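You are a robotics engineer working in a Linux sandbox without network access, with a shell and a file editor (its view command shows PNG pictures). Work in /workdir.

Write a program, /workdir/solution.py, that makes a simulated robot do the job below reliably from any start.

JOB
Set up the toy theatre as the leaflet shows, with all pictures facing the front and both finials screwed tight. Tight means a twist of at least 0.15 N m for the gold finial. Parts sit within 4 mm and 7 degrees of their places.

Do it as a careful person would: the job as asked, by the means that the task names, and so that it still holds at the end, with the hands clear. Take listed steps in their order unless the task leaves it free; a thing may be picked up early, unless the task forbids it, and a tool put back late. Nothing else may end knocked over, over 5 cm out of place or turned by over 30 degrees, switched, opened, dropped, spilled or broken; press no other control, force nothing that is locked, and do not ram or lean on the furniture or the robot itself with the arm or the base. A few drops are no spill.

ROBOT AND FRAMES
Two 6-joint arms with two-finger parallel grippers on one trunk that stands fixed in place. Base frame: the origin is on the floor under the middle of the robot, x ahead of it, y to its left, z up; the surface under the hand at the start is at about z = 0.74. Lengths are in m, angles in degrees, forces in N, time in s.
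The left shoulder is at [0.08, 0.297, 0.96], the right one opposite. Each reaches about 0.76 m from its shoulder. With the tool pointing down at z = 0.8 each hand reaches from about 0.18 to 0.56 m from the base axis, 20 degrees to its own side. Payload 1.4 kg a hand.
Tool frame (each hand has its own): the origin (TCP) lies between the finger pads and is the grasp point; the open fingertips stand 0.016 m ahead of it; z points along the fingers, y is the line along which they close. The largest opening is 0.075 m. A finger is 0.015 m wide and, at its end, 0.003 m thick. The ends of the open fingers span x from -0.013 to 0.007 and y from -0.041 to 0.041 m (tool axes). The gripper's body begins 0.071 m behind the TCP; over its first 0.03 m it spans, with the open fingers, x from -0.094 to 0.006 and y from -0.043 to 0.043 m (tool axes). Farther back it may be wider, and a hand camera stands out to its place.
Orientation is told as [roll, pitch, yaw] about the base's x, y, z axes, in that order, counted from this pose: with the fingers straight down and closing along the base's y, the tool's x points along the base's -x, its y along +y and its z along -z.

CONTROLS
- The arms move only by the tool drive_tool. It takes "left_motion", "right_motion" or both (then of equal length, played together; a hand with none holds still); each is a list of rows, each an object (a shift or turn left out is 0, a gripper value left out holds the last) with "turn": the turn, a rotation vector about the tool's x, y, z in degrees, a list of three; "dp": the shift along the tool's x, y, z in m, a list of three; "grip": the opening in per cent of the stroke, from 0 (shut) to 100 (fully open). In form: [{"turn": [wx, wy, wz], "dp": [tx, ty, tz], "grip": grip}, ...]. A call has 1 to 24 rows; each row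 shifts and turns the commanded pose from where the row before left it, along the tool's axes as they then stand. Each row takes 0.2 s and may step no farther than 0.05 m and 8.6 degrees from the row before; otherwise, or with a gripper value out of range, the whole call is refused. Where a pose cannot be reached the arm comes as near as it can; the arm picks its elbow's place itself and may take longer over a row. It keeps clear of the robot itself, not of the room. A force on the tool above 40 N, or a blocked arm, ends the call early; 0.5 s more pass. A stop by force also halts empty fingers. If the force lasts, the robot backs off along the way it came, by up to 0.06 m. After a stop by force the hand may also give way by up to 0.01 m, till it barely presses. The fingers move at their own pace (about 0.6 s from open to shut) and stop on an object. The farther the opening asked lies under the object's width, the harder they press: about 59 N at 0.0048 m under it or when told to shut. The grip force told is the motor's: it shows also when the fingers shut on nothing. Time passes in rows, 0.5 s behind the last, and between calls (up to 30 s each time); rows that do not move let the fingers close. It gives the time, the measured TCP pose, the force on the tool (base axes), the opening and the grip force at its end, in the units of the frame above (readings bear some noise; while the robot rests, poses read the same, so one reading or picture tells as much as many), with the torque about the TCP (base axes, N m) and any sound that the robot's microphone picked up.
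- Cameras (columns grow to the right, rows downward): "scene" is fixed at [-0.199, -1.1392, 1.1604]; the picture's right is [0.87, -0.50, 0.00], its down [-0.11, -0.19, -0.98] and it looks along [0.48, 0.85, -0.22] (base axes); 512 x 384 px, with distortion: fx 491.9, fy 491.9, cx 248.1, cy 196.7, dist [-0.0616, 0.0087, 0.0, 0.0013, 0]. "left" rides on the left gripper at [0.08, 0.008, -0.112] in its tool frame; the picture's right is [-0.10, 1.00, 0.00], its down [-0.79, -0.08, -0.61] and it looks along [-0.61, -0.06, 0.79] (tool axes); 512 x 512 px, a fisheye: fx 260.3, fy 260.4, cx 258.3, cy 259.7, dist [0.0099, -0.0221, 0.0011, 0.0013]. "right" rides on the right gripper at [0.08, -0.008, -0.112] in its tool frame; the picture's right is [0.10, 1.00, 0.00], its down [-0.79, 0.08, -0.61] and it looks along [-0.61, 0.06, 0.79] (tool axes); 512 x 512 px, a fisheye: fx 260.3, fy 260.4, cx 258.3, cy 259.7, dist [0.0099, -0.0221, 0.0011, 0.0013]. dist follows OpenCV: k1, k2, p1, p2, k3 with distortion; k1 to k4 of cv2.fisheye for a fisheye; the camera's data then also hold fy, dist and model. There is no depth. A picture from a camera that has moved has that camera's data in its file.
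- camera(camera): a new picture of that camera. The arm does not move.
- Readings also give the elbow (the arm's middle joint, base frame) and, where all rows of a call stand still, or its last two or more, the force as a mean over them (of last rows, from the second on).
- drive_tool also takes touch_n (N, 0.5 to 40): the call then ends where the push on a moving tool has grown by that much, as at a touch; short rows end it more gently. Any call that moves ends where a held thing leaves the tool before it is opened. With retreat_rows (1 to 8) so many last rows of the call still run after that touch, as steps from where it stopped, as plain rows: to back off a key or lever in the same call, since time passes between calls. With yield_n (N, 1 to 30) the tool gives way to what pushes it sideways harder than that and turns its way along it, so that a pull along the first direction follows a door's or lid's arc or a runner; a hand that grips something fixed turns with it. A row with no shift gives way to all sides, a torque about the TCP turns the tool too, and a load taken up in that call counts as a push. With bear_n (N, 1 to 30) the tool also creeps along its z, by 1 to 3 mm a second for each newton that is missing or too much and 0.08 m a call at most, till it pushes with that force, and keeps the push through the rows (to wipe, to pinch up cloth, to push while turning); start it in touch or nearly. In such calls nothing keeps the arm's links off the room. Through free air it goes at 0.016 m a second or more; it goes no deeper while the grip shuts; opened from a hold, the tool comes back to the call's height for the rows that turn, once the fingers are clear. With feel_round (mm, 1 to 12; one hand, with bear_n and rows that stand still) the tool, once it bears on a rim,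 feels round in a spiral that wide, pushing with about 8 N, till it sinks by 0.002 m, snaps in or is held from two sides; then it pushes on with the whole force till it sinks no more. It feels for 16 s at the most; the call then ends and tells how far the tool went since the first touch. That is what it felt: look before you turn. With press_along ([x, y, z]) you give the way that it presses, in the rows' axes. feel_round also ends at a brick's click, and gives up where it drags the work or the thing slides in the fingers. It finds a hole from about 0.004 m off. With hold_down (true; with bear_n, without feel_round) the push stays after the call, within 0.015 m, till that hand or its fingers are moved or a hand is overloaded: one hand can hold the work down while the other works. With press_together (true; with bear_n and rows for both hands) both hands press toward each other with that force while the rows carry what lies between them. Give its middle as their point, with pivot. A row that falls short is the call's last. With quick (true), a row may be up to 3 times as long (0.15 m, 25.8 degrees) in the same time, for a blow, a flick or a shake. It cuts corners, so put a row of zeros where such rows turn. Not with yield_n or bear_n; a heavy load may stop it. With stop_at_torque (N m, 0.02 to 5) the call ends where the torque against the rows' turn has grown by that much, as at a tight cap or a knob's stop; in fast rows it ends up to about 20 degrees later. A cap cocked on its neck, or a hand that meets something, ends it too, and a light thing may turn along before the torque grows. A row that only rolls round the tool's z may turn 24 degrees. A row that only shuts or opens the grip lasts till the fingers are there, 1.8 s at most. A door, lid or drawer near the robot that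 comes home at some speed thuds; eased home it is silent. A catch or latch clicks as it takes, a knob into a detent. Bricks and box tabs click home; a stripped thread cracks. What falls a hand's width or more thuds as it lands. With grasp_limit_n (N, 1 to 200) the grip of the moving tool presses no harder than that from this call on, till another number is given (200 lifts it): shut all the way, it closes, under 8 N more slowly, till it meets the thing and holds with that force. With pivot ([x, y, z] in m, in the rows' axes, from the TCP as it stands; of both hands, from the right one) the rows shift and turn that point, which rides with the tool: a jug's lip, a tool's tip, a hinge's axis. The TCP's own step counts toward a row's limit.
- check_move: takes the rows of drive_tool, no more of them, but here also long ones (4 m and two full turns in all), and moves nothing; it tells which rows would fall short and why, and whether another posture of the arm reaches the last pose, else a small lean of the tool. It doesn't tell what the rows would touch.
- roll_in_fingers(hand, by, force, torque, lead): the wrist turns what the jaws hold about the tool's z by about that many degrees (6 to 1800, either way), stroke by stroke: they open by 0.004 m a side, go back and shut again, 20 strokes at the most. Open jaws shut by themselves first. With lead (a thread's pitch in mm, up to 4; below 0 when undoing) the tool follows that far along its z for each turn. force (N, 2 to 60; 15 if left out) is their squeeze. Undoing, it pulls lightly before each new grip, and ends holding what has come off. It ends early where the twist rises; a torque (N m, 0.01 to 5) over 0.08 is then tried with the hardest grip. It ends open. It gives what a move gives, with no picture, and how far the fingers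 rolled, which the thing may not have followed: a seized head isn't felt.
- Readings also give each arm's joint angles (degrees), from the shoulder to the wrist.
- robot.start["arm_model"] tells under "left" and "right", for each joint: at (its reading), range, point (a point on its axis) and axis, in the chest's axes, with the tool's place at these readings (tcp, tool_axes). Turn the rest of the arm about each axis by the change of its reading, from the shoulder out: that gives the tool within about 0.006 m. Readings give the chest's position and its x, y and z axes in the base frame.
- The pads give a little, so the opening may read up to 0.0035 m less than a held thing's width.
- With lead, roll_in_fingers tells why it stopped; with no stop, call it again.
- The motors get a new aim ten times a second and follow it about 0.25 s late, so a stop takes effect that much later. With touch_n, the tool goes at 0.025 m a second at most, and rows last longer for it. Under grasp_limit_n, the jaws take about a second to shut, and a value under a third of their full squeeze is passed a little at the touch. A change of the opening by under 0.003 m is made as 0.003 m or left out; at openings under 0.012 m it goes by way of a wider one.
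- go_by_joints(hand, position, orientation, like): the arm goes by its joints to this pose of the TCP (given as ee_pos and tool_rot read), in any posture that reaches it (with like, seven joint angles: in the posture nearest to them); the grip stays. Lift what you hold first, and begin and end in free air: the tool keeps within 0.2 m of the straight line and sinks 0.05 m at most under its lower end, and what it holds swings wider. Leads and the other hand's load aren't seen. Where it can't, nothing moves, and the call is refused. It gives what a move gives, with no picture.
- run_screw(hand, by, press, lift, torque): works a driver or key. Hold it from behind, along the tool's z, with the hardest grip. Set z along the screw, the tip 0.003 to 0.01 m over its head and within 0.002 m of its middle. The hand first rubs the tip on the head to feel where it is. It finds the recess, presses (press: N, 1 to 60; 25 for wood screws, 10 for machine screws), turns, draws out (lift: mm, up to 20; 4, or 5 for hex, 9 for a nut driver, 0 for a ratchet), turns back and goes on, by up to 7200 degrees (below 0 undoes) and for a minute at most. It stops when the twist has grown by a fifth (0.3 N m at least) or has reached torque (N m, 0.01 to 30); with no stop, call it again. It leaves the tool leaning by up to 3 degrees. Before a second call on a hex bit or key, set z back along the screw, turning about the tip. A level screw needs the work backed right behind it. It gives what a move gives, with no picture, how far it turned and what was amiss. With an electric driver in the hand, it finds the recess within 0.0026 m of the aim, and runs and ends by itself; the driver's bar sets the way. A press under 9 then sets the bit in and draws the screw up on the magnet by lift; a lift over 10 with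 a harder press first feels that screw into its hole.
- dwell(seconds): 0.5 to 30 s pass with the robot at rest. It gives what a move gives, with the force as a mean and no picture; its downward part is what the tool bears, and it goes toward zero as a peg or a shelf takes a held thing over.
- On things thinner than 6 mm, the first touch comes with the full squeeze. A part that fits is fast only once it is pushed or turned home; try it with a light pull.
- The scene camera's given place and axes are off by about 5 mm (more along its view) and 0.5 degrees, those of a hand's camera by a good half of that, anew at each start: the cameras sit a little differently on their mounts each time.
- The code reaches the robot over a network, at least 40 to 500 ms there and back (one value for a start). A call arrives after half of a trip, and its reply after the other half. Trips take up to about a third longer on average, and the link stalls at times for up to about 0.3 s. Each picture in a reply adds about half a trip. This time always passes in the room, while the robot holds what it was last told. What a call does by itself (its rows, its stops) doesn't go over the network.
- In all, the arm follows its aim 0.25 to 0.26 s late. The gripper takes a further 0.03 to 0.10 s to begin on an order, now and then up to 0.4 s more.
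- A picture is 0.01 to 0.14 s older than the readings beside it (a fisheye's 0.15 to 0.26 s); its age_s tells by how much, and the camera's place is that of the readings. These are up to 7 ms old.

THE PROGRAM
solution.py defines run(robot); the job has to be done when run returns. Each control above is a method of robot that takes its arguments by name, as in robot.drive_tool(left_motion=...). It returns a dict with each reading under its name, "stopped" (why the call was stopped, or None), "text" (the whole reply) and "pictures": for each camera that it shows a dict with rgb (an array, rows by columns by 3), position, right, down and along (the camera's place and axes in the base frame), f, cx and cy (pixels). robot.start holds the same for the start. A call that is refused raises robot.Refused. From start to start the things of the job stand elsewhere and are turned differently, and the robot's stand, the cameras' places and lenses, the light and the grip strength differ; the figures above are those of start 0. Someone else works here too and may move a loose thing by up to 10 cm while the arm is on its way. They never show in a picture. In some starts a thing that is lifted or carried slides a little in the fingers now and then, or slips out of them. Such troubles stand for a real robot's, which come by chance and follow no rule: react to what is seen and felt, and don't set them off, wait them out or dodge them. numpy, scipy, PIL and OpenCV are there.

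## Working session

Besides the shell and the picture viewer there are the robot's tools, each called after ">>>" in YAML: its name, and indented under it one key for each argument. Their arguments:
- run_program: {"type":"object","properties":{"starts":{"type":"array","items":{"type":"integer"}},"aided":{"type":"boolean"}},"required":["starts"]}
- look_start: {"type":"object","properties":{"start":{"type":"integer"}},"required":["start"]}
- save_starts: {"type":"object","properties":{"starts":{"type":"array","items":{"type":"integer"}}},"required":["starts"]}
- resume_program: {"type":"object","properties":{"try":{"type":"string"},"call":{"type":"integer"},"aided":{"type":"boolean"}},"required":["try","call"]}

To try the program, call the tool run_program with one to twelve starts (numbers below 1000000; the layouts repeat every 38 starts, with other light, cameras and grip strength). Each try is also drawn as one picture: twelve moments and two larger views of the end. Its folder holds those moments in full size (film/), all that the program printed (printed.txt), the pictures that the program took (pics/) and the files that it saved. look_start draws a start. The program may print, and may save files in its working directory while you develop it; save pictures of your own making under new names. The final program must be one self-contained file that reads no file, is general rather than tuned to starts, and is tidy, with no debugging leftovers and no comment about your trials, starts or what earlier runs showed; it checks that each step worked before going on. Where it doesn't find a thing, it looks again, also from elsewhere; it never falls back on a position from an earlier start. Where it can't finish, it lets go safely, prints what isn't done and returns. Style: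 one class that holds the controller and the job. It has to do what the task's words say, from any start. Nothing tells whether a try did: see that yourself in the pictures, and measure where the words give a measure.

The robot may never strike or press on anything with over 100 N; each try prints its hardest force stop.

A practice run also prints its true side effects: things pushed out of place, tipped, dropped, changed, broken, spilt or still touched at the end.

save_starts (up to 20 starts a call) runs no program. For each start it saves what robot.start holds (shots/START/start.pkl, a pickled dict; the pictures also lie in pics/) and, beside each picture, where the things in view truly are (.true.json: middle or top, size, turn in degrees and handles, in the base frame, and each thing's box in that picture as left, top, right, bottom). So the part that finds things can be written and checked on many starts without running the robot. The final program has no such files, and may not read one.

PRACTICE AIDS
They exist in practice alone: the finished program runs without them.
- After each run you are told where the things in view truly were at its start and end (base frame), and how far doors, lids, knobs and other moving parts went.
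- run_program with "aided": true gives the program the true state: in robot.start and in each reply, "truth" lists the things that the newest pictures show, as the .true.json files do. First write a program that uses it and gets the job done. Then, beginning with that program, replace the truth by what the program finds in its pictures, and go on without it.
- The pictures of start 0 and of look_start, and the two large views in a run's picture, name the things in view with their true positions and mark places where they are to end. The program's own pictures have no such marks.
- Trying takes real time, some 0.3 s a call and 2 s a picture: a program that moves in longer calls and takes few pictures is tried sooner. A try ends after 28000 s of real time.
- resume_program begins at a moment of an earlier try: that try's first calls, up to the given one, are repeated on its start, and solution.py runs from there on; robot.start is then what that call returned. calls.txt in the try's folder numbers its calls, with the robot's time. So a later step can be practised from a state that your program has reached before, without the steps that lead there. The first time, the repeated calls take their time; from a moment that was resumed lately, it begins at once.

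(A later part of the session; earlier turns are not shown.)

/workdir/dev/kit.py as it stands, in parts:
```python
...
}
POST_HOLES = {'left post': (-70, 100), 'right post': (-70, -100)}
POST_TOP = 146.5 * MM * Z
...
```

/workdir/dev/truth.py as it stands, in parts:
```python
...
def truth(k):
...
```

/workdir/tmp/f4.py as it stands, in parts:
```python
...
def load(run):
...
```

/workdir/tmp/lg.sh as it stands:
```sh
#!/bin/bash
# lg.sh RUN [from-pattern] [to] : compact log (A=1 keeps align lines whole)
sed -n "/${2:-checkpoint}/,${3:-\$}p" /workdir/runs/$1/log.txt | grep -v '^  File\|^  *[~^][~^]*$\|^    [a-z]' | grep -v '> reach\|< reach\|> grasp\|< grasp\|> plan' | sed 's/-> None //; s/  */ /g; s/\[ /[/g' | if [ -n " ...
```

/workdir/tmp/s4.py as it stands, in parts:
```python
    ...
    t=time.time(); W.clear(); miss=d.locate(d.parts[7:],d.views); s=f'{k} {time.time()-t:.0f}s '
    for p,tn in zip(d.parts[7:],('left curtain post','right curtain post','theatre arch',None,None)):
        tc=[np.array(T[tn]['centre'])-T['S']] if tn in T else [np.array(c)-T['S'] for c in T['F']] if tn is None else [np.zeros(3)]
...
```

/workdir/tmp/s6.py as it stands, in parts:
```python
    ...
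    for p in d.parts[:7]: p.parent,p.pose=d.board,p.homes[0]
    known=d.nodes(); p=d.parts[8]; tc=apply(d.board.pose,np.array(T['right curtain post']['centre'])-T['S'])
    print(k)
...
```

```bash
cd /workdir; A=1 W=220 bash tmp/lg.sh 019_start23 'checkpoint.*right post' | sed "s/'stage'/st/; s/'right post'/post/" | head -40; ls runs/019_start23/ov | tail -6; python - <<'EOF'
import sys; sys.path.insert(0,'/workdir/dev')
import json,glob
for k in range(38):
    z=set()
    for f in glob.glob(f'shots/{k}/pics/*.true.json'):
        t=json.load(open(f)); t=t if isinstance(t,list) else t.get('things',t)
        for x in t:
            if 'finial' in x['name']: z.add(tuple(x['middle']))
    if any(abs(p[2]-0.759)>0.0005 for p in z) or len(z)!=2: print(k,z)
EOF
```

```text
== checkpoint 261 right post t=422.8
 #261 < plan -> [3.435,[thing,thing]] 0.7s 
 #261 > pick right post thing
 #262 < set_opening right 0.0415 1.3s F[2.2 3.4 2.2] w41.0
 #263 < travel right [402. -307. 806.2] -> True 2.9s F[0.6 1.2 2. ] w41.0 err[1.4 1.1 -0.7 -0.1 0.3 0.3]
 #264 align ok 0.1s [(625, 0.77)] {st: (48, 0.98), post: (223, 0.85)} r[-0.7 0.1 0.2 -0.4 0.2 -0.4] pt[0.7 -2.6 1.1 -0.2 -0.1 -2.3]
 seen 0.93 col 0.62
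 #265 < move right [407.8 -310.6 786.1] 1.5s F[-1.5 -0.9 1.1] w41.0 err[-0.2 -0.1 -0.8 0. 0.1 -0.3]
 #266 align ok 0.1s [(544, 0.72)] {st: (9, 1.0), post: (209, 0.88)} r[-0.6 -1.5 0.3 0.1 0.1 0.1] pt[0.6 -0.1 0.8 0.1 -0.3 -1.5]
 seen 0.91 col 0.55
 #267 < move right [413.8 -313.4 766.3] 1.5s F[-0.5 0.4 -0.6] w41.0 err[-0.3 0.2 -0.4 0.1 0. -0. ]
 #268 align ok 0.1s [(471, 0.8)] {st: (0, 0.0), post: (196, 0.85)} r[0.9 1.8 0.4 0.2 -0.3 0.4] pt[1.1 2.1 -0.3 0.7 -0.6 -1. ]
 seen 0.95 col 0.46
 #269 < set_opening right 0 1.2s F[-1.4 0.2 -0.4] w27.5
 #270 drive_tool ! stopped in row 7 (right hand): the held thing left the tool; the commanded pose is now the measured one ['stopped in row 7 (right hand): the held thing left the tool; the commanded pose is now the meas
 #270 < move right [414.5 -311.9 795.3] -> stopped in row 7 (right hand): the held thing left the tool; the commanded pose is now the measured one 2.6s F[0.2 -0.1 -1.1] w0.0 err[-0.7 -0.3 1. -0.1 0.1 0. ]
 #270 < pick 13.4s 
 #270 > hand_over right post right thing
 #271 < travel right [194.7 -47.6 901.5] -> True 9.2s F[1.1 1.9 -0.1] w0.0 err[2.9 -0.4 2. 0.2 -0.7 -0.7]
 #272 < set_opening left 0.036 0.8s F[0.3 0.4 1. ] w36.0
 #273 < travel left [239.1 108.5 947.8] -> True 2.3s F[0.1 0.7 0.4] w36.0 err[1.2 1. -0.4 0.1 -0.4 -0. ]
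 #275 align ok 0.3s [(1212, 0.74), (781, 0.72)] {st: (406, 0.9), post: (282, 0.08)} l[-0.5 -1.3 0. 0.1 0. 0.1] r[0.2 -1.3 -1. 0.2 -0.1 -0.2] st[-0.4 -0.1 0. 0. 0. -0. ] pt[0.1 -0.1 -0.6 -0.1 1.7 -0.2]
 seen 0.95 col 0.14
 #276 < move left [238.2 91.6 933.5] 1.9s F[0.3 -0.4 1.1] w36.0 err[0.4 0.8 -1.5 0.4 0.2 0.1]
 #278 align ok 0.2s [(1171, 0.76), (783, 0.72)] {st: (422, 0.9), post: (243, 0.07)} l[-0.4 -0.6 0.2 0.1 -0. -0. ] r[0.1 -0. -0.5 0. -0. 0.1] pt[0.4 -0. -0.3 -0.1 -1.5 0. ]
 seen 0.92 col 0.14
 #279 < move left [240.8 63.3 922. ] 1.7s F[-2.9 0.6 1.3] w36.0 err[0.4 0.5 -1.7 0.2 -0.1 0.2]
 #281 align ok 0.3s [(1230, 0.74), (785, 0.72)] {st: (423, 0.9), post: (290, 0.1)} l[-0.2 0. -0.1 0. -0. 0.1] r[0.1 0. -0.2 -0. 0. 0. ] pt[-0.8 0.1 -0.1 0.1 0.2 0. ]
 seen 0.91 col 0.10
 #282 < move left [241. 62.9 922.1] 1.3s F[-0.9 0.6 1.2] w36.0 err[0.2 0.1 -1.4 0. -0.1 -0.2]
 #283 < set_opening left 0 1.0s F[-0.1 0.4 -0.7] w0.0
Traceback (most recent call last):
RuntimeError: the fingers missed the right post

== checkpoint 283 end t=460.4
274_left.jpg
275_right.jpg
277_left.jpg
278_right.jpg
280_left.jpg
281_right.jpgTraceback (most recent call last):
  File "<stdin>", line 8, in <module>
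KeyError: 'middle'
```

```bash
cd /workdir; cat dev/truth.py; cat tmp/p1.py; python - <<'EOF'
import sys; sys.path.insert(0,'/workdir/dev')
from truth import *
import numpy as np
for k in range(38):
    S,T=truth(k); s=f'{k:2d} ({S[0]:.2f},{S[1]:+.2f})'
    for t in T if isinstance(T,list) else T.values():
        n=t['name']
        if any(w in n for w in('post','finial','arch')):
            m=np.array(t.get('middle',t.get('top')))-[S[0],S[1],0.746]; m=np.round(m*1e3).astype(int)
            if 'arch' in n and abs(m[0]+25)<2 and abs(m[2]-28)<2: continue
            if 'finial' in n and abs(m[0]+120)<2 and m[1] in(-235,-315): continue
            if 'post' in n and m[2]>80: continue
            s+=f" {n[0] if 'post' in n else n.split()[-1][:3]}{tuple(m.tolist())}{t.get('turn',0):.0f}"
    print(s)
EOF
```

```text
import json,glob,numpy as np
def truth(k):
    T={};F=[]
    for f in glob.glob(f'/workdir/shots/{k%38}/pics/*.true.json'):
        for t in json.load(open(f))['things']:
            T.setdefault(t['name'],t)
            if t['name']=='gold finial' and t['centre'] not in F: F.append(t['centre'])
    b=T['tower cutout']['centre']; T['S']=np.array([round(b[0]+.03,2),round(b[1]+.285,2),0.764]); T['F']=F
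    return T
import sys,pickle,time,glob,os; sys.path.insert(0,'/workdir/dev')
from job import *
from dbg import *
from truth import truth
class R: pass
def setup(k,pull=0):
    r=R(); r.start=pickle.load(open(f'/workdir/shots/{k}/start.pkl','rb')); d=TheatreBuilder(r); S=truth(k)['S']
    d.board.pose=pose(S+(0,-0.374,0))@turned(pull/748*Z)@pose((0,0.374,0))
    L=pickle.load(open(f'/workdir/tmp/lay{k}.pkl','rb'))
    for p in d.parts:
        if p.name in L: p.parent,p.pose=d.board,L[p.name]
        elif p.homes: p.parent,p.pose=d.board,p.homes[0]
    return d,S
def show(d,p,holds):
    G=world(d.stage)@p.place
    return ' > '.join(f'{h.hand.name[0]}{h.width*1e3:.0f}' for h in holds)+(f' s{np.degrees(np.arccos(-(G@holds[-1].pose)[2,2].clip(-1,1))):.0f}' if holds else '')
if __name__=='__main__':
  for k in map(int,sys.argv[2:]):
    d,S=setup(k,float(sys.argv[1])); s=f'{k:2d} {S[:2]}'; t=time.time()
    for p in d.parts[:10]:
        c,holds=d.plan(p); s+=f' | {p.name[:5]} {c:.1f} '+show(d,p,holds)
        p.parent,p.pose=d.stage,p.place
    print(s,f'{time.time()-t:.0f}s',flush=True)Traceback (most recent call last):
  File "<stdin>", line 5, in <module>
ValueError: too many values to unpack (expected 2)
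```

```bash
cd /workdir; python - <<'EOF'
import sys; sys.path.insert(0,'/workdir/dev')
from truth import *
import numpy as np
print(truth(0)['right curtain post'])
for k in sorted(range(38),key=lambda k:tuple(truth(k)['S'][:2])):
    T=truth(k); S=T['S']; s=f'{k:2d} ({S[0]:.2f},{S[1]:+.2f})'; rel=lambda c:tuple(np.round((np.array(c)-[S[0],S[1],0.746])*1e3).astype(int).tolist())
    for n in('left curtain post','right curtain post','theatre arch'):
        if n not in T: s+=f' {n[0]}?'; continue
        m=rel(T[n]['centre'])
        if 'arch' in n and abs(m[0]+25)<2 and abs(m[2]-28)<2: continue
        s+=f" {n[0]}{m}"+('' if m[2]>80 else f"{T[n]['turn']:.0f}" if 'turn' in T[n] else '')
    for f in T['F']:
        m=rel(f)
        if not(m[0]==-120 and m[1] in(-235,-315)): s+=f' f{m}'
    print(s.replace(', ',','))
EOF
```

```text
{'name': 'right curtain post', 'centre': [0.399, -0.337, 0.754], 'size': [0.042, 0.016, 0.165], 'yaw': 103.0, 'tilt': 90, 'foot_top_z': [0.746, 0.762], 'box': [274, 266, 326, 293]}
23 (0.37,-0.03) l(75,-243,83) r(130,-299,8) f(-116,-324,13)
32 (0.37,-0.03) l(-159,-105,8) r(74,-348,8)
 7 (0.37,+0.02) l(75,-243,83) r(50,-250,32) f(-103,-229,13) f(-118,-282,13)
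24 (0.42,-0.13) l(75,-243,83) r(-161,-355,8) f(-133,-245,13)
26 (0.42,-0.08) l(142,-305,5) r(85,-356,9) f(-127,-327,13)
29 (0.42,-0.08) l(141,34,5) r(64,-306,12) f(-102,-213,13)
11 (0.42,-0.03) l(161,-208,2) r(65,-359,8) f(-102,-210,13) f(-92,-270,13)
28 (0.42,+0.02) l(140,-320,7) r(-110,-368,8) f(-115,-287,13)
33 (0.42,+0.02) l(146,-307,7) r(89,-258,24)
 6 (0.47,-0.13) l(110,-35,8) r(-99,-358,8)
30 (0.47,-0.13) l(75,-243,83) r(125,-351,8) t(-140,-30,15) f(-105,-212,13) f(-116,-286,13)
 8 (0.47,-0.08) l(75,-243,83) r(-79,-274,8) f(-131,-330,13)
17 (0.47,-0.08) l(-159,-92,8) r(185,-356,5) f(-129,-324,13)
35 (0.47,-0.08) l(75,-243,83) r(-94,-448,2)
 3 (0.47,-0.03) l(-149,-44,8) r(-123,-410,6)
14 (0.47,-0.03) l(75,-243,83) r(-166,-283,8) f(-105,-241,13) f(-96,-285,13)
15 (0.47,-0.03) l(-167,-123,8) r(-4,-372,24) f(-106,-313,13)
25 (0.47,-0.03) l(-168,-161,9) r(-163,-381,8) f(-114,-302,13)
27 (0.47,-0.03) l(139,-372,8) r(-47,-345,8) f(-107,-286,13)
31 (0.47,-0.03) l(129,-353,8) r(-160,-318,8) f(-118,-220,13)
37 (0.47,-0.03) l(-37,-51,39) r(116,-259,13) f(-111,-245,13) f(-111,-333,13)
 1 (0.47,+0.02) l(-161,-86,8) r(-177,-351,8) f(-105,-247,13)
 9 (0.47,+0.02) l(74,-243,83) r(50,-291,8)
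10 (0.47,+0.02) l(75,-243,83) r(-135,-372,10) t(-169,-57,15) f(-128,-294,13)
34 (0.47,+0.02) l(-160,-56,8) r(-133,-370,8) t(-173,-192,14) f(-120,-171,13) f(-112,-275,13)
 4 (0.52,-0.08) l(127,-341,10) r(95,-260,8) t(-184,7,14) f(-147,-181,13) f(-133,-297,13)
 5 (0.52,-0.08) l(133,-313,6) r(-33,-420,15) t(-176,-124,14)
19 (0.52,-0.08) l(96,-421,13) r(52,-279,11) f(-139,-221,13) f(-153,-310,13)
20 (0.52,-0.08) l(126,-339,8) r(-131,-379,8)
22 (0.52,-0.08) l(75,-243,83) r(-165,-319,8)
 0 (0.52,+0.02) l(124,-383,6) r(-121,-357,8) f(-121,-131,13)
 2 (0.52,+0.02) l(-128,-106,8) r(46,-356,8)
12 (0.52,+0.02) l(75,-243,83) r(-20,-361,21)
13 (0.52,+0.02) l(127,-305,8) r(-171,-321,8) f(-126,-222,13)
21 (0.52,+0.02) l(132,-394,2) r(-91,-364,8)
16 (0.52,+0.07) l(-167,-69,8) r(42,-359,8) f(-84,-217,13) f(-102,-292,13)
18 (0.52,+0.07) l(75,-243,83) r(111,-334,8) f(-117,-302,13)
36 (0.57,+0.02) l(75,-243,83) r(-198,-373,5) t(-156,7,15)
```

```bash
cd /workdir
python - <<'EOF'
import re,glob,collections,numpy as np
D=collections.defaultdict(list)
for f in glob.glob('runs/019_*/log.txt')+glob.glob('runs/018_*/log.txt')+glob.glob('runs/02[01]_*/log.txt'):
    ph='';L=open(f).read().split('\n')
    for i,l in enumerate(L):
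        m=re.search(r'> (pick|place|hand_over) ',l)
        if m: ph=m.group(1)
        m=re.search(r"align ok \S+ (\[.*?\]) \{'stage': \(\d+, [\d.]+\), '([a-z ]+)': \((\d+), ([\d.]+)\)",l)
        if m and 'seen' in L[i+1]:
            if '019_start23' in f and ph=='hand_over': continue
            n=len(eval(m.group(1))); D[m.group(2),ph,n].append((int(m.group(3)),float(m.group(4)),float(L[i+1].split()[3])))
for k,v in sorted(D.items()):
    v=np.array(v); print(k,len(v),'count',int(v[:,0].min()),int(np.median(v[:,0])),'share',v[:,1].min(),np.median(v[:,1]).round(2),'col',v[:,2].min(),np.median(v[:,2]).round(2))
EOF
```

```text
('arch', 'pick', 1) 4 count 180 205 share 0.89 0.9 col 0.5 0.54
('arch', 'place', 1) 1 count 158 158 share 0.84 0.84 col 0.54 0.54
('arch', 'place', 2) 9 count 276 297 share 0.77 0.84 col 0.48 0.49
('creature', 'pick', 1) 22 count 100 115 share 0.59 0.78 col 0.28 0.51
('creature', 'place', 1) 7 count 80 84 share 0.63 0.76 col 0.52 0.63
('creature', 'place', 2) 42 count 312 384 share 0.64 0.74 col 0.37 0.44
('flower bank', 'pick', 1) 21 count 61 149 share 0.58 0.79 col 0.38 0.63
('flower bank', 'place', 1) 31 count 46 68 share 0.58 0.9 col 0.5 0.68
('flower bank', 'place', 2) 51 count 93 221 share 0.63 0.82 col 0.44 0.53
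('left post', 'pick', 1) 6 count 156 214 share 0.78 0.85 col 0.26 0.41
('left post', 'place', 1) 2 count 178 221 share 0.71 0.78 col 0.35 0.37
('left post', 'place', 2) 11 count 384 466 share 0.78 0.86 col 0.39 0.42
('mountain', 'pick', 1) 12 count 80 111 share 0.73 0.86 col 0.41 0.49
('mountain', 'place', 1) 4 count 72 94 share 0.79 0.9 col 0.47 0.66
('mountain', 'place', 2) 24 count 261 290 share 0.66 0.84 col 0.28 0.46
('night sky', 'pick', 1) 9 count 36 108 share 0.71 0.92 col 0.47 0.54
('night sky', 'place', 1) 3 count 58 81 share 0.76 0.88 col 0.63 0.63
('night sky', 'place', 2) 17 count 390 506 share 0.53 0.62 col 0.37 0.41
('oak tree', 'pick', 1) 21 count 59 78 share 0.63 0.78 col 0.12 0.34
('oak tree', 'place', 1) 21 count 57 61 share 0.57 0.79 col 0.12 0.46
('oak tree', 'place', 2) 44 count 174 223 share 0.62 0.76 col 0.3 0.41
('pine tree', 'pick', 1) 24 count 65 71 share 0.69 0.88 col 0.57 0.68
('pine tree', 'place', 1) 7 count 66 79 share 0.68 0.8 col 0.45 0.53
('pine tree', 'place', 2) 35 count 140 193 share 0.67 0.8 col 0.41 0.47
('right finial', 'pick', 1) 4 count 51 58 share 0.84 0.95 col 0.6 0.72
('right finial', 'pick', 2) 7 count 61 63 share 0.83 0.87 col 0.54 0.54
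('right post', 'hand_over', 2) 3 count 373 394 share 0.82 0.86 col 0.44 0.46
('right post', 'pick', 1) 5 count 196 209 share 0.84 0.85 col 0.46 0.54
('right post', 'place', 1) 1 count 216 216 share 0.84 0.84 col 0.19 0.19
('right post', 'place', 2) 5 count 428 462 share 0.74 0.76 col 0.37 0.39
('tower', 'pick', 1) 12 count 55 68 share 0.79 0.86 col 0.61 0.74
('tower', 'place', 1) 4 count 46 52 share 0.79 0.94 col 0.66 0.74
('tower', 'place', 2) 21 count 147 204 share 0.8 0.88 col 0.34 0.42
```

```bash
cd /workdir && wc -l dev/*.py && cat dev/job.py
```

```text
   200 dev/arm.py
    98 dev/base.py
    23 dev/dbg.py
   142 dev/find.py
    91 dev/harness.py
   548 dev/job.py
   135 dev/kit.py
    50 dev/mfit.py
    28 dev/off.py
   110 dev/plan.py
    34 dev/quick.py
    19 dev/replay.py
   393 dev/see.py
     9 dev/truth.py
    50 dev/vis.py
  1930 total
from plan import *


# ---------------------------------------------------------------- the controller and the job

HANDOVER_COST = 2.0


class TheatreBuilder:
    def __init__(self, robot):
        self.robot = robot
        self.chance = np.random.default_rng(0)
        self.hands = [make_hand(name, robot.start) for name in ('left', 'right')]
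        self.left, self.right = self.hands
        self.board = frame('board', None, pose((0.6, 0, TABLE_HEIGHT + 24 * MM)), board_model())
        self.stage = frame('stage', self.board, pose(), stage_model())
        self.table = frame('table', self.board, pose(), table_model())
        self.parts = make_parts()
        self.optics = {}

    def other(self, hand):
        return self.right if hand is self.left else self.left

    def nodes(self):
        return [self.board, self.stage, self.table] + [part for part in self.parts if part.parent is not None]

    # ------------------------------------------------------------ moving

    def call(self, control, **arguments):
        reply = getattr(self.robot, control)(**arguments)
        for hand in self.hands:
            take_readings(hand, reply)
        return reply

    def drive(self, hand, aims, **options):
        """Commands the hand through these poses; says why it stopped short, if it did."""
        rows = []
        for aim in aims:
            whole = twist_to(hand.aim, aim)
            for left in range(int(max(length(whole[:3]) / 0.048, length(whole[3:]) / (8.5 * DEG))) + 1, 0, -1):
                step = twist_to(hand.aim, aim) / left
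                shift, turn = step[:3].round(4), (step[3:] / DEG).round(2)
                rows.append({'dp': shift.tolist(), 'turn': turn.tolist()})
                hand.aim = nudge(hand.aim, np.r_[shift, turn * DEG])
        for start in range(0, len(rows), 24):
            reply = self.call('drive_tool', **{hand.name + '_motion': rows[start:start + 24]}, **options)
            if reply['stopped']:
                hand.aim = hand.read
                return reply['stopped']

    def glide(self, hand, aim, step, **options):
        """Moves the command along a straight line and lets the arm settle."""
        twist = twist_to(hand.aim, aim)
        count = int(max(length(twist[:3]) / step, length(twist[3:]) / (step * 4))) + 1
        return self.drive(hand, nudge(hand.aim, np.r_[1:count + 1, count][:, None] / count * twist), **options)

    def move(self, hand, goal, step=0.006):
        """Moves the tool along a straight line to a true pose, leading each joint by its friction."""
        joints, lags = joints_for(hand, goal)[0], lags_of(hand)
        pace = np.clip((joints - hand.joints) / (0.15 * DEG), -1, 1)
        return self.glide(hand, to_links(hand, joints + pace * JOINT_LAGS + (1 - np.abs(pace)) * lags).tool, step)

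    def set_opening(self, hand, opening):
        self.call('drive_tool', **{hand.name + '_motion': [{'grip': float(np.clip(opening / 0.075, 0, 1) * 100)}]})

    def room(self, without=()):
        """What the arms have to keep clear of."""
        skins = [apply(world(node), node.model.skin) for node in self.nodes()
                 if node is not self.table and not any(node is each for each in (*without, *(h.held for h in self.hands)))]
        skin = np.concatenate(skins)
        return Thing(board=self.board.pose, things=cKDTree(skin[skin[:, 2] > TABLE_HEIGHT + 5 * MM], balanced_tree=False))

    def balls(self, hand):
        """Balls that fill the gripper and what it holds."""
        return gripper_balls(hand.opening, apply(inverse(hand.tool.pose) @ world(hand.held), hand.held.model.skin)
                             if hand.held else ())

    def body(self, hand):
        return arm_balls(hand, hand.joints[None], hand.tool.pose[None], self.balls(hand))

    def route(self, hand, goal):
        """Joint angles along a free way to the true pose; None if there is none."""
        room, gripper, other = self.room(), self.balls(hand), self.body(self.other(hand))
        ends = np.array([hand.joints, joints_for(hand, goal)[0]])
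        tips = true_tool(hand, ends)[:, :3, 3]

        def gaps(joints):
            balls = arm_balls(hand, joints, true_tool(hand, joints), gripper)
            return np.minimum(gaps_in(room, *balls), gaps_between(*balls, other) - 0.012)

        end_gaps = gaps(ends)

        def free(joints):
            near = end_gaps + 0.3 * cdist(true_tool(hand, joints)[:, :3, 3], tips) - 1.5 * MM
            return gaps(joints) > np.minimum(0.02, near.min(1))

        def between(first, second):
            return np.linspace(first, second, int(length((second - first) * JOINT_LEVERS) / 0.01) + 3)

        stops = ends
        blocked = set()
        for wander in (0, 0.05, 0.08, 0.12, 0.16):
            if wander:
                tools = true_tool(hand, ends[0] + np.clip(self.chance.uniform(-0.3, 1.3, (150, 1)), 0, 1) * (ends[1] - ends[0]))
                tools = nudge(tools, np.c_[np.zeros((150, 3)), self.chance.normal(0, 3 * wander, (150, 3))])
                tools[:, :3, 3] += self.chance.normal((-0.3, 0, 1), 0.7, (150, 3)) * wander
                joints, spare = joints_for(hand, tools)
                joints = joints[spare > 3 * DEG][:50]
                stops = np.r_[stops, joints[free(joints)]] if len(joints) else stops
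            costs = cdist(stops * JOINT_LEVERS, stops * JOINT_LEVERS) + 0.03
            for first, second in blocked:
                costs[first, second] = costs[second, first] = 0
            for _ in range(60):
                way, before = [1], dijkstra(costs, indices=0, return_predecessors=True)[1]
                while way[0] > 0:
                    way.insert(0, before[way[0]])
                if way[0] < 0:
                    break
                legs = [(first, second, between(stops[first], stops[second])) for first, second in zip(way, way[1:])]
                closed = next(((first, second) for first, second, joints in legs
                               if not (free(joints[1::4]).all() and free(joints).all())), None)
                if closed is None:
                    return np.concatenate([joints for _, _, joints in legs])
                blocked.add(closed)
                costs[closed] = costs[closed[::-1]] = 0

    def travel(self, hand, goal):
        """Takes the tool round all known things to a true pose; says whether it got there."""
        way = self.route(hand, goal)
        if way is None:
            return False
        steps = twist_to(*(to_links(hand, joints).tool for joints in (way[:-1], way[1:])))
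        rows = np.r_[0, np.cumsum(np.max([length(steps[:, :3]) / 0.04, length(steps[:, 3:]) / (7.5 * DEG),
                                          np.abs(np.diff(way, axis=0)).max(1) / (9 * DEG)], 0) + 1e-9)]
        count = int(rows[-1]) + 3
        pace = np.minimum(1, 0.38 * np.minimum(np.arange(count) + 1, count - np.arange(count)))
        joints = np.array([np.interp(np.cumsum(pace) / pace.sum() * rows[-1], rows, angles) for angles in way.T]).T
        stopped = self.drive(hand, to_links(hand, joints).tool)
        hand.aim = to_links(hand, hand.joints + lags_of(hand, 4)).tool
        return not stopped

    # ------------------------------------------------------------ looking

    def view_of(self, hand, picture):
        blinds = [node for each in self.hands for node in (each.tool, *each.fingers)]
        self.optics[hand.name] = view = make_view(picture, hand.eye, blinds)
        view.hand = hand
        return view

    def snap(self, hand):
        return self.view_of(hand, self.robot.camera(camera=hand.name)['pictures'][hand.name])

    def align(self, views, loose=(), stage_doubt=(0.5, 0.2)):
        """Fits the hands that took the views, the stage and the loose nodes (node, uncertainty) to the pictures.

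        The result tells whether the pictures bore the fit out; if not, nothing is changed."""
        shift, turn = stage_doubt
        free = [(view.hand.tool, tool_doubt(view.hand)) for view in views]
        free += [(self.stage, spread(shift, turn)[:, [0, 1, 5]]), *loose]
        before = [node.pose for node, _ in free]
        wanted = [self.board, self.stage] + [node for node, _ in loose if node is not self.board]
        result = fit(views, self.nodes(), wanted, free)
        result.good = all(count > 80 and share > 0.45 for count, share in result.by_view)
        if not result.good:
            for (node, _), place in zip(free, before):
                node.pose = place
            return result
        for k, view in enumerate(views):
            own = slice(6 * k, 6 * k + 6)
            learn_errors(view.hand, free[k][1], result.values[own], result.covariance[own, own])
        return result

    def keep(self, view):
        """The view as it stays when the hands move on."""
        return Thing(**{**vars(view), 'eye': frozen(view.eye), 'blinds': [frozen(node) for node in view.blinds]})

    def aim(self, hand, points, distance, elevation, apart=(), avoid=()):
        """Takes the hand to where its camera sees the points from about this distance and elevation.

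        It prefers directions that differ from those of the cameras 'apart', and leaves room for the arms 'avoid'."""
        target = points.mean(0)
        azimuths, slopes, rolls, ups, sides = self.chance.uniform((-150, 15, -70, 8, -25), (150, 85, 70, 42, 25), (9000, 5)).T * DEG
        ranges = distance * (1 + self.chance.random(len(slopes)) ** 2)
        sights = spin(azimuths[:, None] * Z) @ spin(slopes[:, None] * Y)
        cameras = pose(target - ranges[:, None] * sights[:, :, 0], sights @ spin(rolls[:, None] * X)
                       @ spin(sides[:, None] * Z - ups[:, None] * Y) @ np.c_[Y, Z, X])
        tools = cameras @ inverse(hand.eye.pose)
        joints, spare = joints_for(hand, tools)
        costs = (((slopes - elevation) / (25 * DEG)) ** 2 + (np.hypot(ups - 22 * DEG, sides) / (25 * DEG)) ** 2
                 + 0.3 * np.abs(rolls) + 4 * np.log(ranges / distance) + 1.5 * length((joints - hand.joints) * JOINT_LEVERS))
        for place in apart:
            costs += 2.5 * np.exp(-(length(sights[:, :, 0] - unit(target - place)) / 0.6) ** 2)
        order = np.argsort(costs)
        order = order[spare[order] > 5 * DEG]
        room, gripper, resting_at, offers = self.room(), self.balls(hand), hand.tool.pose, []
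        lens = self.optics[hand.name]
        for some in np.split(order, range(30, len(order), 30)):
            if len(some) == 0 or len(offers) > 2 and costs[some[0]] > sorted(offers)[0][0]:
                break
            balls = arm_balls(hand, joints[some], tools[some], gripper)
            gaps = np.min([gaps_in(room, *balls)] + [gaps_between(*balls, arm) - 0.025
                                                      for arm in (self.body(self.other(hand)), *avoid)], 0)
            for k in some[gaps > 0.024]:
                hand.tool.pose = tools[k]
                pixels = project(lens, points)
                depths = look_along(lens, pixels, self.nodes())[2]
                seen = in_picture(lens, pixels, 15) & (depths > length(points - cameras[k, :3, 3]) - 0.025)
                offers.append((costs[k] + 6 * (1 - seen.mean()), k))
        hand.tool.pose = resting_at
        return any(self.travel(hand, tools[k]) for _, k in sorted(offers)[:3])

    def look(self, hands, loose=(), stage_doubt=(0.5, 0.2)):
        """Takes pictures and fits the scene to them; a fit that fails is tried again with more doubt about the arms."""
        for _ in range(3):
            views = [self.snap(hand) for hand in hands]
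            result = self.align(views, loose, stage_doubt)
            if result.good:
                break
            for hand in hands:
                hand.doubts = hand.doubts + np.diag(ERROR_SIZES ** 2) / 4
            stage_doubt = (stage_doubt[0] + 3, stage_doubt[1] + 1)
        result.views = [self.keep(view) for view in views]
        return result

    # ------------------------------------------------------------ finding things

    def lock_on_board(self, views):
        """Finds the board with the stage in the views; says whether it did."""
        floor = frame('floor', None, pose(TABLE_HEIGHT * Z), shape(box((150, 900), (-700, 700), (5, 6), 'table', exact=False)))
        patch = shape(box((-84, 84), (-114, 114), (0, 18), 'red', 'wood'), box((-120, 120), (-150, 150), (0, 0.1), 'board'))
        guesses = [(score, place, view) for view in views
                   for score, place in suggest(backdrop(view, [floor]), patch, [Z], np.arange(-30, 31, 6) * DEG, 2)]
        before = self.board.pose
        for _, place, view in sorted(guesses, key=lambda each: -each[0]):
            self.board.pose = place @ pose(18 * MM * Z)
            for doubt in (2, 0.5):
                free = [(view.hand.tool, doubt * tool_doubt(view.hand)), (self.board, doubt * spread(10, 2.5)[:, [0, 1, 5]])]
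                result = fit([view], self.nodes(), [self.board, self.stage], free)
            for hand in self.hands:
                hand.tool.pose = true_tool(hand, hand.joints)
            if result.share['stage'] > 0.55 and result.share['board'] > 0.45 and any(
                    self.align(some, [(self.board, spread(15, 2)[:, [0, 1, 5]])]).good for some in (views, [view])):
                return True
        self.board.pose = before
        return False

    def find_board(self):
        views = [self.view_of(hand, self.robot.start['pictures'][hand.name]) for hand in self.hands]
        for view in views:
            fit([view], view.hand.fingers, view.hand.fingers, [(view.eye, spread(3, 0.3))])
        if self.lock_on_board(views):
            return True
        for hand in self.hands:
            self.set_opening(hand, 0)
        for x, y in ((0.33, 0.2), (0.38, 0.14), (0.27, 0.3)):
            for hand in self.hands:
                self.travel(hand, pose((x, y * hand.side, TABLE_HEIGHT + 0.24), spin(-15 * DEG * Y) @ TOOL_DOWN))
            if self.lock_on_board([self.snap(hand) for hand in self.hands]):
                return True
        return False

    def locate(self, parts, views):
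        """Puts these parts where the views show them; returns those that they don't show."""
        usual = [(part, self.board.pose @ home) for part in parts for home in part.homes]
        last = [(part.guide, world(part)) for part in parts if part.parent is not None]
        for part in parts:
            part.parent = None
        known, missing = self.nodes(), list(parts)
        backs = [backdrop(view, known) for view in views]
        offers = [(*weigh(views, known, part.model, place), part) for part, place in usual]
        for first in {id(part.guide): part for part in parts}.values():
            seen = [weigh(views, known, guide, place) for guide, place in last if guide is first.guide]
            for _, place in seen + sightings(backs, known, first.guide, first.ups)[:8]:
                offers += [(*reading, part) for part in parts if part.guide is first.guide
                           for reading in readings_of(views, known, part, place)]
        while offers:
            score, place, part = max(offers, key=lambda offer: offer[0])
            if score < 0.8:
                break
            part.parent, part.pose = self.board, inverse(self.board.pose) @ place
            missing = [each for each in missing if each is not part]
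            offers = [(*weigh(views, self.nodes(), other.model, there), other)
                      if worth > 0.55 and length(there[:3, 3] - place[:3, 3]) < part.model.radius + other.model.radius
                      else (worth, there, other) for worth, there, other in offers
                      if other is not part and not clash(part, place, other, there)]
        return missing

    def scan(self, hand, xs, ys, apart=(), elevation=65 * DEG):
        """A view of this stretch of the board (mm), or none."""
        points = apply(self.board.pose, np.mgrid[xs[0]:xs[1]:5j, ys[0]:ys[1]:5j, -15:0:1j].reshape(3, -1).T * MM)
        if self.aim(hand, points, 0.3, elevation, [view.eye.pose[:3, 3] for view in apart]):
            result = self.look([hand])
            if result.good:
                return result.views
        return []

    def survey(self):
        views = []
        for hand in self.hands:
            self.set_opening(hand, 0)
        for hand, xs, ys in ((self.right, (-190, 60), (-420, -160)), (self.right, (-20, 190), (-420, -160)),
                             (self.left, (-200, 150), (-200, 100))):
            views += self.scan(hand, xs, ys, views)
        return views

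    # ------------------------------------------------------------ choosing holds

    def target(self, part):
        """The part's place on the stage; for a part that goes on posts, as these stand."""
        stage = world(self.stage)
        posts = [post for post in part.posts if post.parent is self.stage]
        strays = np.array([apply(post.pose, POST_TOP) - apply(post.place, POST_TOP) for post in posts] or [0 * Z])
        return stage @ shifted(part.place, strays.mean(0) * (1, 1, 0)) @ turned((strays[-1, 0] - strays[0, 0]) / 0.2 * Z)

    def goal_costs(self, hand, part, grips):
        place = self.target(part)
        slants = np.arccos(np.clip(-(place @ grips.poses)[:, 2, 2], -1, 1))
        return grip_costs(hand, part, grips, place, self.room([part]), 4.5 * MM) + (slants / (50 * DEG)) ** 2

    def source_costs(self, hand, part, grips):
        """What each grip costs where the part lies, and its skew: a loose post rolls into line as the fingers shut."""
        loose = part.kind == 'post' and world(part)[2, 2] < 0.8
        angles = np.array([0, -12, 12, -24, 24] if loose else [0]) * DEG
        skews, room = turned(angles[:, None] * Z), self.room([part])
        costs = np.array([grip_costs(hand, part, grips, world(part), room, 7 * MM, skew) + (angle / (18 * DEG)) ** 2
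                          for skew, angle in zip(skews, angles)])
        return costs.min(0), skews[costs.argmin(0)]

    def meeting(self, part, giver, taker):
        """A pose in the air at which the part can pass from one hold to the other; None if there is none."""
        if not holds_agree(giver, taker, part.model):
            return None
        axes = Rotation.random(12000, random_state=self.chance).as_matrix()
        spot = np.array([min(0.36, self.board.pose[0, 3] - 0.12), self.board.pose[1, 3] / 2, TABLE_HEIGHT + 0.13])
        strays = self.chance.normal((0, 0, 0.03), (0.04, 0.06, 0.04), (len(axes), 3))
        places = pose(spot + strays - axes @ (giver.pose[:3, 3] + taker.pose[:3, 3]) / 2, axes)
        costs = length(strays) / 0.1
        for hold in (giver, taker):
            spare = to_joints(hold.hand, places @ hold.pose)[1]
            costs += np.where(spare > 10 * DEG, 3 * np.exp(-np.abs(spare) / (15 * DEG)), np.inf)
        room = self.room([part])
        for k in np.argsort(costs)[:min(25, np.isfinite(costs).sum())]:
            arms, gaps = [], []
            for hold in (giver, taker):
                tools = places[k] @ hold.pose @ pose(np.array([0 * Z, -0.05 * Z]))
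                joints, spare = joints_for(hold.hand, tools)
                load = apply(inverse(hold.pose), part.model.skin)
                gaps += [gaps_in(room, *arm_balls(hold.hand, joints, tools, gripper_balls(hold.width + 0.02, load))) - 0.02,
                         spare - 5 * DEG]
                arms.append(arm_balls(hold.hand, joints, tools, PALM_BALLS))
            if np.min(gaps) > 0 and min(gaps_between(*arms[0], arms[1]).min(), gaps_between(*arms[1], arms[0]).min()) > 0.015:
                return places[k]

    def plan(self, part):
        """The cheapest chain of holds that takes the part to the stage, and the poses at which it changes hands."""
        grips = part.grips = part.grips or make_grips(part)
        ends = {hand.name: self.goal_costs(hand, part, grips) for hand in self.hands}
        firsts = []
        for hand in self.hands:
            if hand.held is part:
                now = Thing(poses=inverse(part.pose)[None], widths=np.array([hand.width]), costs=np.zeros(1))
                firsts.append((shortlist(hand, now, now.costs, 1)[0], 0, self.goal_costs(hand, part, now)[0]))
            elif part.parent is self.board:
                costs, skews = self.source_costs(hand, part, grips)
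                for hold in shortlist(hand, grips, costs, 10) + shortlist(hand, grips, costs + ends[hand.name], 2):
                    hold.skew = skews[hold.index]
                    firsts.append((hold, costs[hold.index], ends[hand.name][hold.index] - grips.costs[hold.index]))
        lasts = {hand.name: shortlist(hand, grips, ends[hand.name], 12) for hand in self.hands}
        middles = {hand.name: shortlist(hand, grips, grips.costs + self.chance.random(len(grips.costs)), 40) for hand in self.hands}
        chains = []
        for first, cost, rest in firsts:
            own, other = first.hand.name, self.other(first.hand).name
            chains.append((cost + rest, [first]))
            chains += [(cost + HANDOVER_COST + ends[other][last.index], [first, last]) for last in lasts[other]]
            chains += [(cost + 2 * HANDOVER_COST + grips.costs[middle.index] + ends[own][last.index], [first, middle, last])
                       for middle in middles[other] for last in lasts[own][:4]]
        meetings = {}
        for cost, holds in sorted(chains, key=lambda chain: chain[0]):
            if cost == np.inf:
                break
            for giver, taker in zip(holds, holds[1:]):
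                if (id(giver), id(taker)) not in meetings:
                    meetings[id(giver), id(taker)] = self.meeting(part, giver, taker)
                taker.meeting = meetings[id(giver), id(taker)]
                if taker.meeting is None:
                    break
            else:
                return cost, holds
        return np.inf, []

    # ------------------------------------------------------------ handling

    def park(self, hand):
        return any(self.travel(hand, pose((x, y * hand.side, TABLE_HEIGHT + z), TOOL_DOWN))
                   for x, y, z in ((0.27, 0.36, 0.23), (0.22, 0.45, 0.2)))

    def reach(self, hand, goal):
        """Takes the tool to a true pose; the other hand makes way if it has to."""
        other = self.other(hand)
        there = arm_balls(hand, joints_for(hand, goal[None])[0], goal[None], self.balls(hand))
        if other.held is None and gaps_between(*there, self.body(other))[0] < 0.04:
            self.park(other)
        if not (self.travel(hand, goal) or other.held is None and self.park(other) and self.travel(hand, goal)):
            raise RuntimeError(f'the {hand.name} hand finds no free way')

    def standoff(self, hand, goal, way, without=()):
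        """How far the tool has to go from this pose in this direction to be clear of everything."""
        distances = np.arange(0.03, 0.125, 0.01)
        tools = shifted(goal, distances[:, None] * way)
        joints, spare = joints_for(hand, tools)
        gaps = gaps_in(self.room(without), *arm_balls(hand, joints, tools, self.balls(hand)))
        return distances[np.argmax(np.cumprod((spare > 2 * DEG) & (gaps > 0)) * np.minimum(gaps, 0.018) - 0.02 * distances)]

    def withdraw(self, hand, way):
        self.move(hand, shifted(hand.tool.pose, self.standoff(hand, hand.tool.pose, way) * way))

    def doubt(self, part, hands, scale):
        """How far the part may be from where it was last seen."""
        if any(part is hand.held for hand in self.hands):
            slip = scale if any(part is not hand.held for hand in hands) else 0.15
            return spread_about(part, (1.5 * slip, 0.4, 1.5 * slip), (0.8, 2.5 * slip, 0.8), world(part.parent))
        if part.kind in ('cutout', 'post') and world(part)[2, 2] > 0.98:
            return spread_about(part, 0.5 * scale, scale * np.array([1.5 if part.kind == 'post' else 0.4, 2, 0.7]), world(part))
        return spread_about(part, 1.5 * scale, 2 * scale)

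    def watch(self, part, hands, scale=1):
        """Looks at the part and brings its pose up to date."""
        posts = [(post, self.doubt(post, hands, 0.5)) for post in part.posts if post.parent is self.stage]
        result = self.look(hands, [(part, self.doubt(part, hands, scale)), *posts])
        if not result.good:
            raise RuntimeError(f"the {part.name} isn't seen where it should be")
        return result

    def grasp(self, part, hold):
        """Shuts the hand on the part, which is its load from then on."""
        hand = hold.hand
        self.set_opening(hand, 0)
        if abs(hand.opening - hold.width + MM) > 2.5 * MM + 0.1 * hold.width:
            raise RuntimeError(f'the fingers missed the {part.name}')
        slide = twist_to(hold.pose, inverse(world(part)) @ hand.tool.pose) * (1, 0, 1, 0, 1, 0)
        part.parent, part.pose = hand.tool, inverse(nudge(hold.pose, slide))
        hand.held, hand.width = part, hold.width

    def close_in(self, part, hold, grip, way, start, hands):
        """Brings the open hand from this distance to its hold on the part, looking as it goes, and shuts it."""
        def short_of(distance):
            goal = world(part) @ grip
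            return shifted(goal, distance * way(goal))

        hand = hold.hand
        self.reach(hand, short_of(start))
        for distance in (*np.arange(start - 0.02, 0.012, -0.025), 0):
            self.watch(part, hands)
            self.move(hand, short_of(distance))
        self.watch(part, hands)
        if length(hand.tool.pose[:3, 3] - short_of(0)[:3, 3]) > 2 * MM:
            self.move(hand, short_of(0))
        self.grasp(part, hold)

    def pick(self, part, hold):
        hand, goal = hold.hand, world(part) @ hold.skew @ hold.pose
        self.set_opening(hand, hold.width + 14 * MM)
        self.close_in(part, hold, hold.skew @ hold.pose, way_out, self.standoff(hand, goal, way_out(goal)), [hand])
        self.withdraw(hand, Z)

    def hand_over(self, part, giver, hold):
        self.reach(giver, hold.meeting @ inverse(part.pose))
        self.set_opening(hold.hand, hold.width + 0.02)
        self.close_in(part, hold, hold.pose, lambda tool: -tool[:3, 2], 0.05, self.hands)
        giver.held = None
        self.set_opening(giver, giver.width + 0.02)
        self.move(giver, giver.tool.pose @ pose(-0.05 * Z))

    def let_go(self, hand, parent):
        attach(hand.held, parent)
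        hand.held = None
        self.set_opening(hand, hand.width + 9 * MM)

    def misses(self, part):
        """How far the part's feet are from their places, in the stage's axes."""
        return (apply(world(part), part.feet) - apply(self.target(part), part.feet)) @ world(self.stage)[:3, :3]

    def above(self, part, height):
        """The pose of the tool that holds the part at this height over its place."""
        return shifted(self.target(part), height * Z) @ inverse(part.pose)

    def peck(self, part, hand, hands):
        """Sets the part lightly on its opening till it sinks in, and learns from each miss; says whether it did."""
        bias = np.zeros(3)
        for attempt in range(14):
            self.move(hand, self.above(part, part.depth + 7 * MM), 0.004)
            if attempt % 4 == 0:
                self.watch(part, hands)
            self.move(hand, shifted(self.above(part, part.depth - 3.5 * MM), bias), 0.002)
            self.watch(part, hands)
            misses = self.misses(part)
            if misses[:, 2].max() < part.depth - 1.5 * MM:
                return True
            bias = 0.8 * bias - 0.5 * world(self.stage)[:3, :3] @ np.clip(misses.mean(0) * (1, 1, 0), -2 * MM, 2 * MM)
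        return False

    def place(self, part, hand):
        watcher = self.other(hand)
        goal = self.above(part, part.depth)
        self.reach(hand, shifted(goal, self.standoff(hand, goal, Z) * Z))
        self.watch(part, [hand])
        self.set_opening(watcher, 0)
        points = np.r_[apply(self.target(part), part.feet) + part.depth * Z, apply(world(part), part.model.skin[::200])]
        hands = [hand, watcher] if self.aim(watcher, points, 0.19, 35 * DEG, [world(hand.eye)[:3, 3]]) else [hand]
        self.watch(part, hands, 2)
        while self.misses(part)[:, 2].min() > part.depth + 0.035:
            self.move(hand, self.above(part, self.misses(part)[:, 2].min() - 0.022))
            self.watch(part, hands)
        if not self.peck(part, hand, hands):
            raise RuntimeError(f"the {part.name} doesn't go in")
        for press in (4, 8, 14):
            self.move(hand, self.above(part, -press * MM), 0.002)
            self.watch(part, hands)
            if self.misses(part)[:, 2].max() < 1.2 * MM:
                break
        self.move(hand, self.above(part, 0), 0.002)
        self.let_go(hand, self.stage)
        self.withdraw(hand, way_out(hand.tool.pose))
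        self.watch(part, hands)

    def install(self, part):
        cost, holds = self.plan(part)
        if not holds:
            raise RuntimeError(f'no hand can take the {part.name} to its place')
        self.pick(part, holds[0])
        for giver, taker in zip(holds, holds[1:]):
            self.hand_over(part, giver.hand, taker)
        self.place(part, holds[-1].hand)

    def build(self):
        if not self.find_board():
            return
        for part in self.parts:
            if part.homes:
                part.parent, part.pose = self.board, part.homes[0]
        self.views = self.survey()
        self.locate(self.parts[7:], self.views)
        for part in self.parts[:9]:
            self.install(part)


def run(robot):
    TheatreBuilder(robot).build()
```

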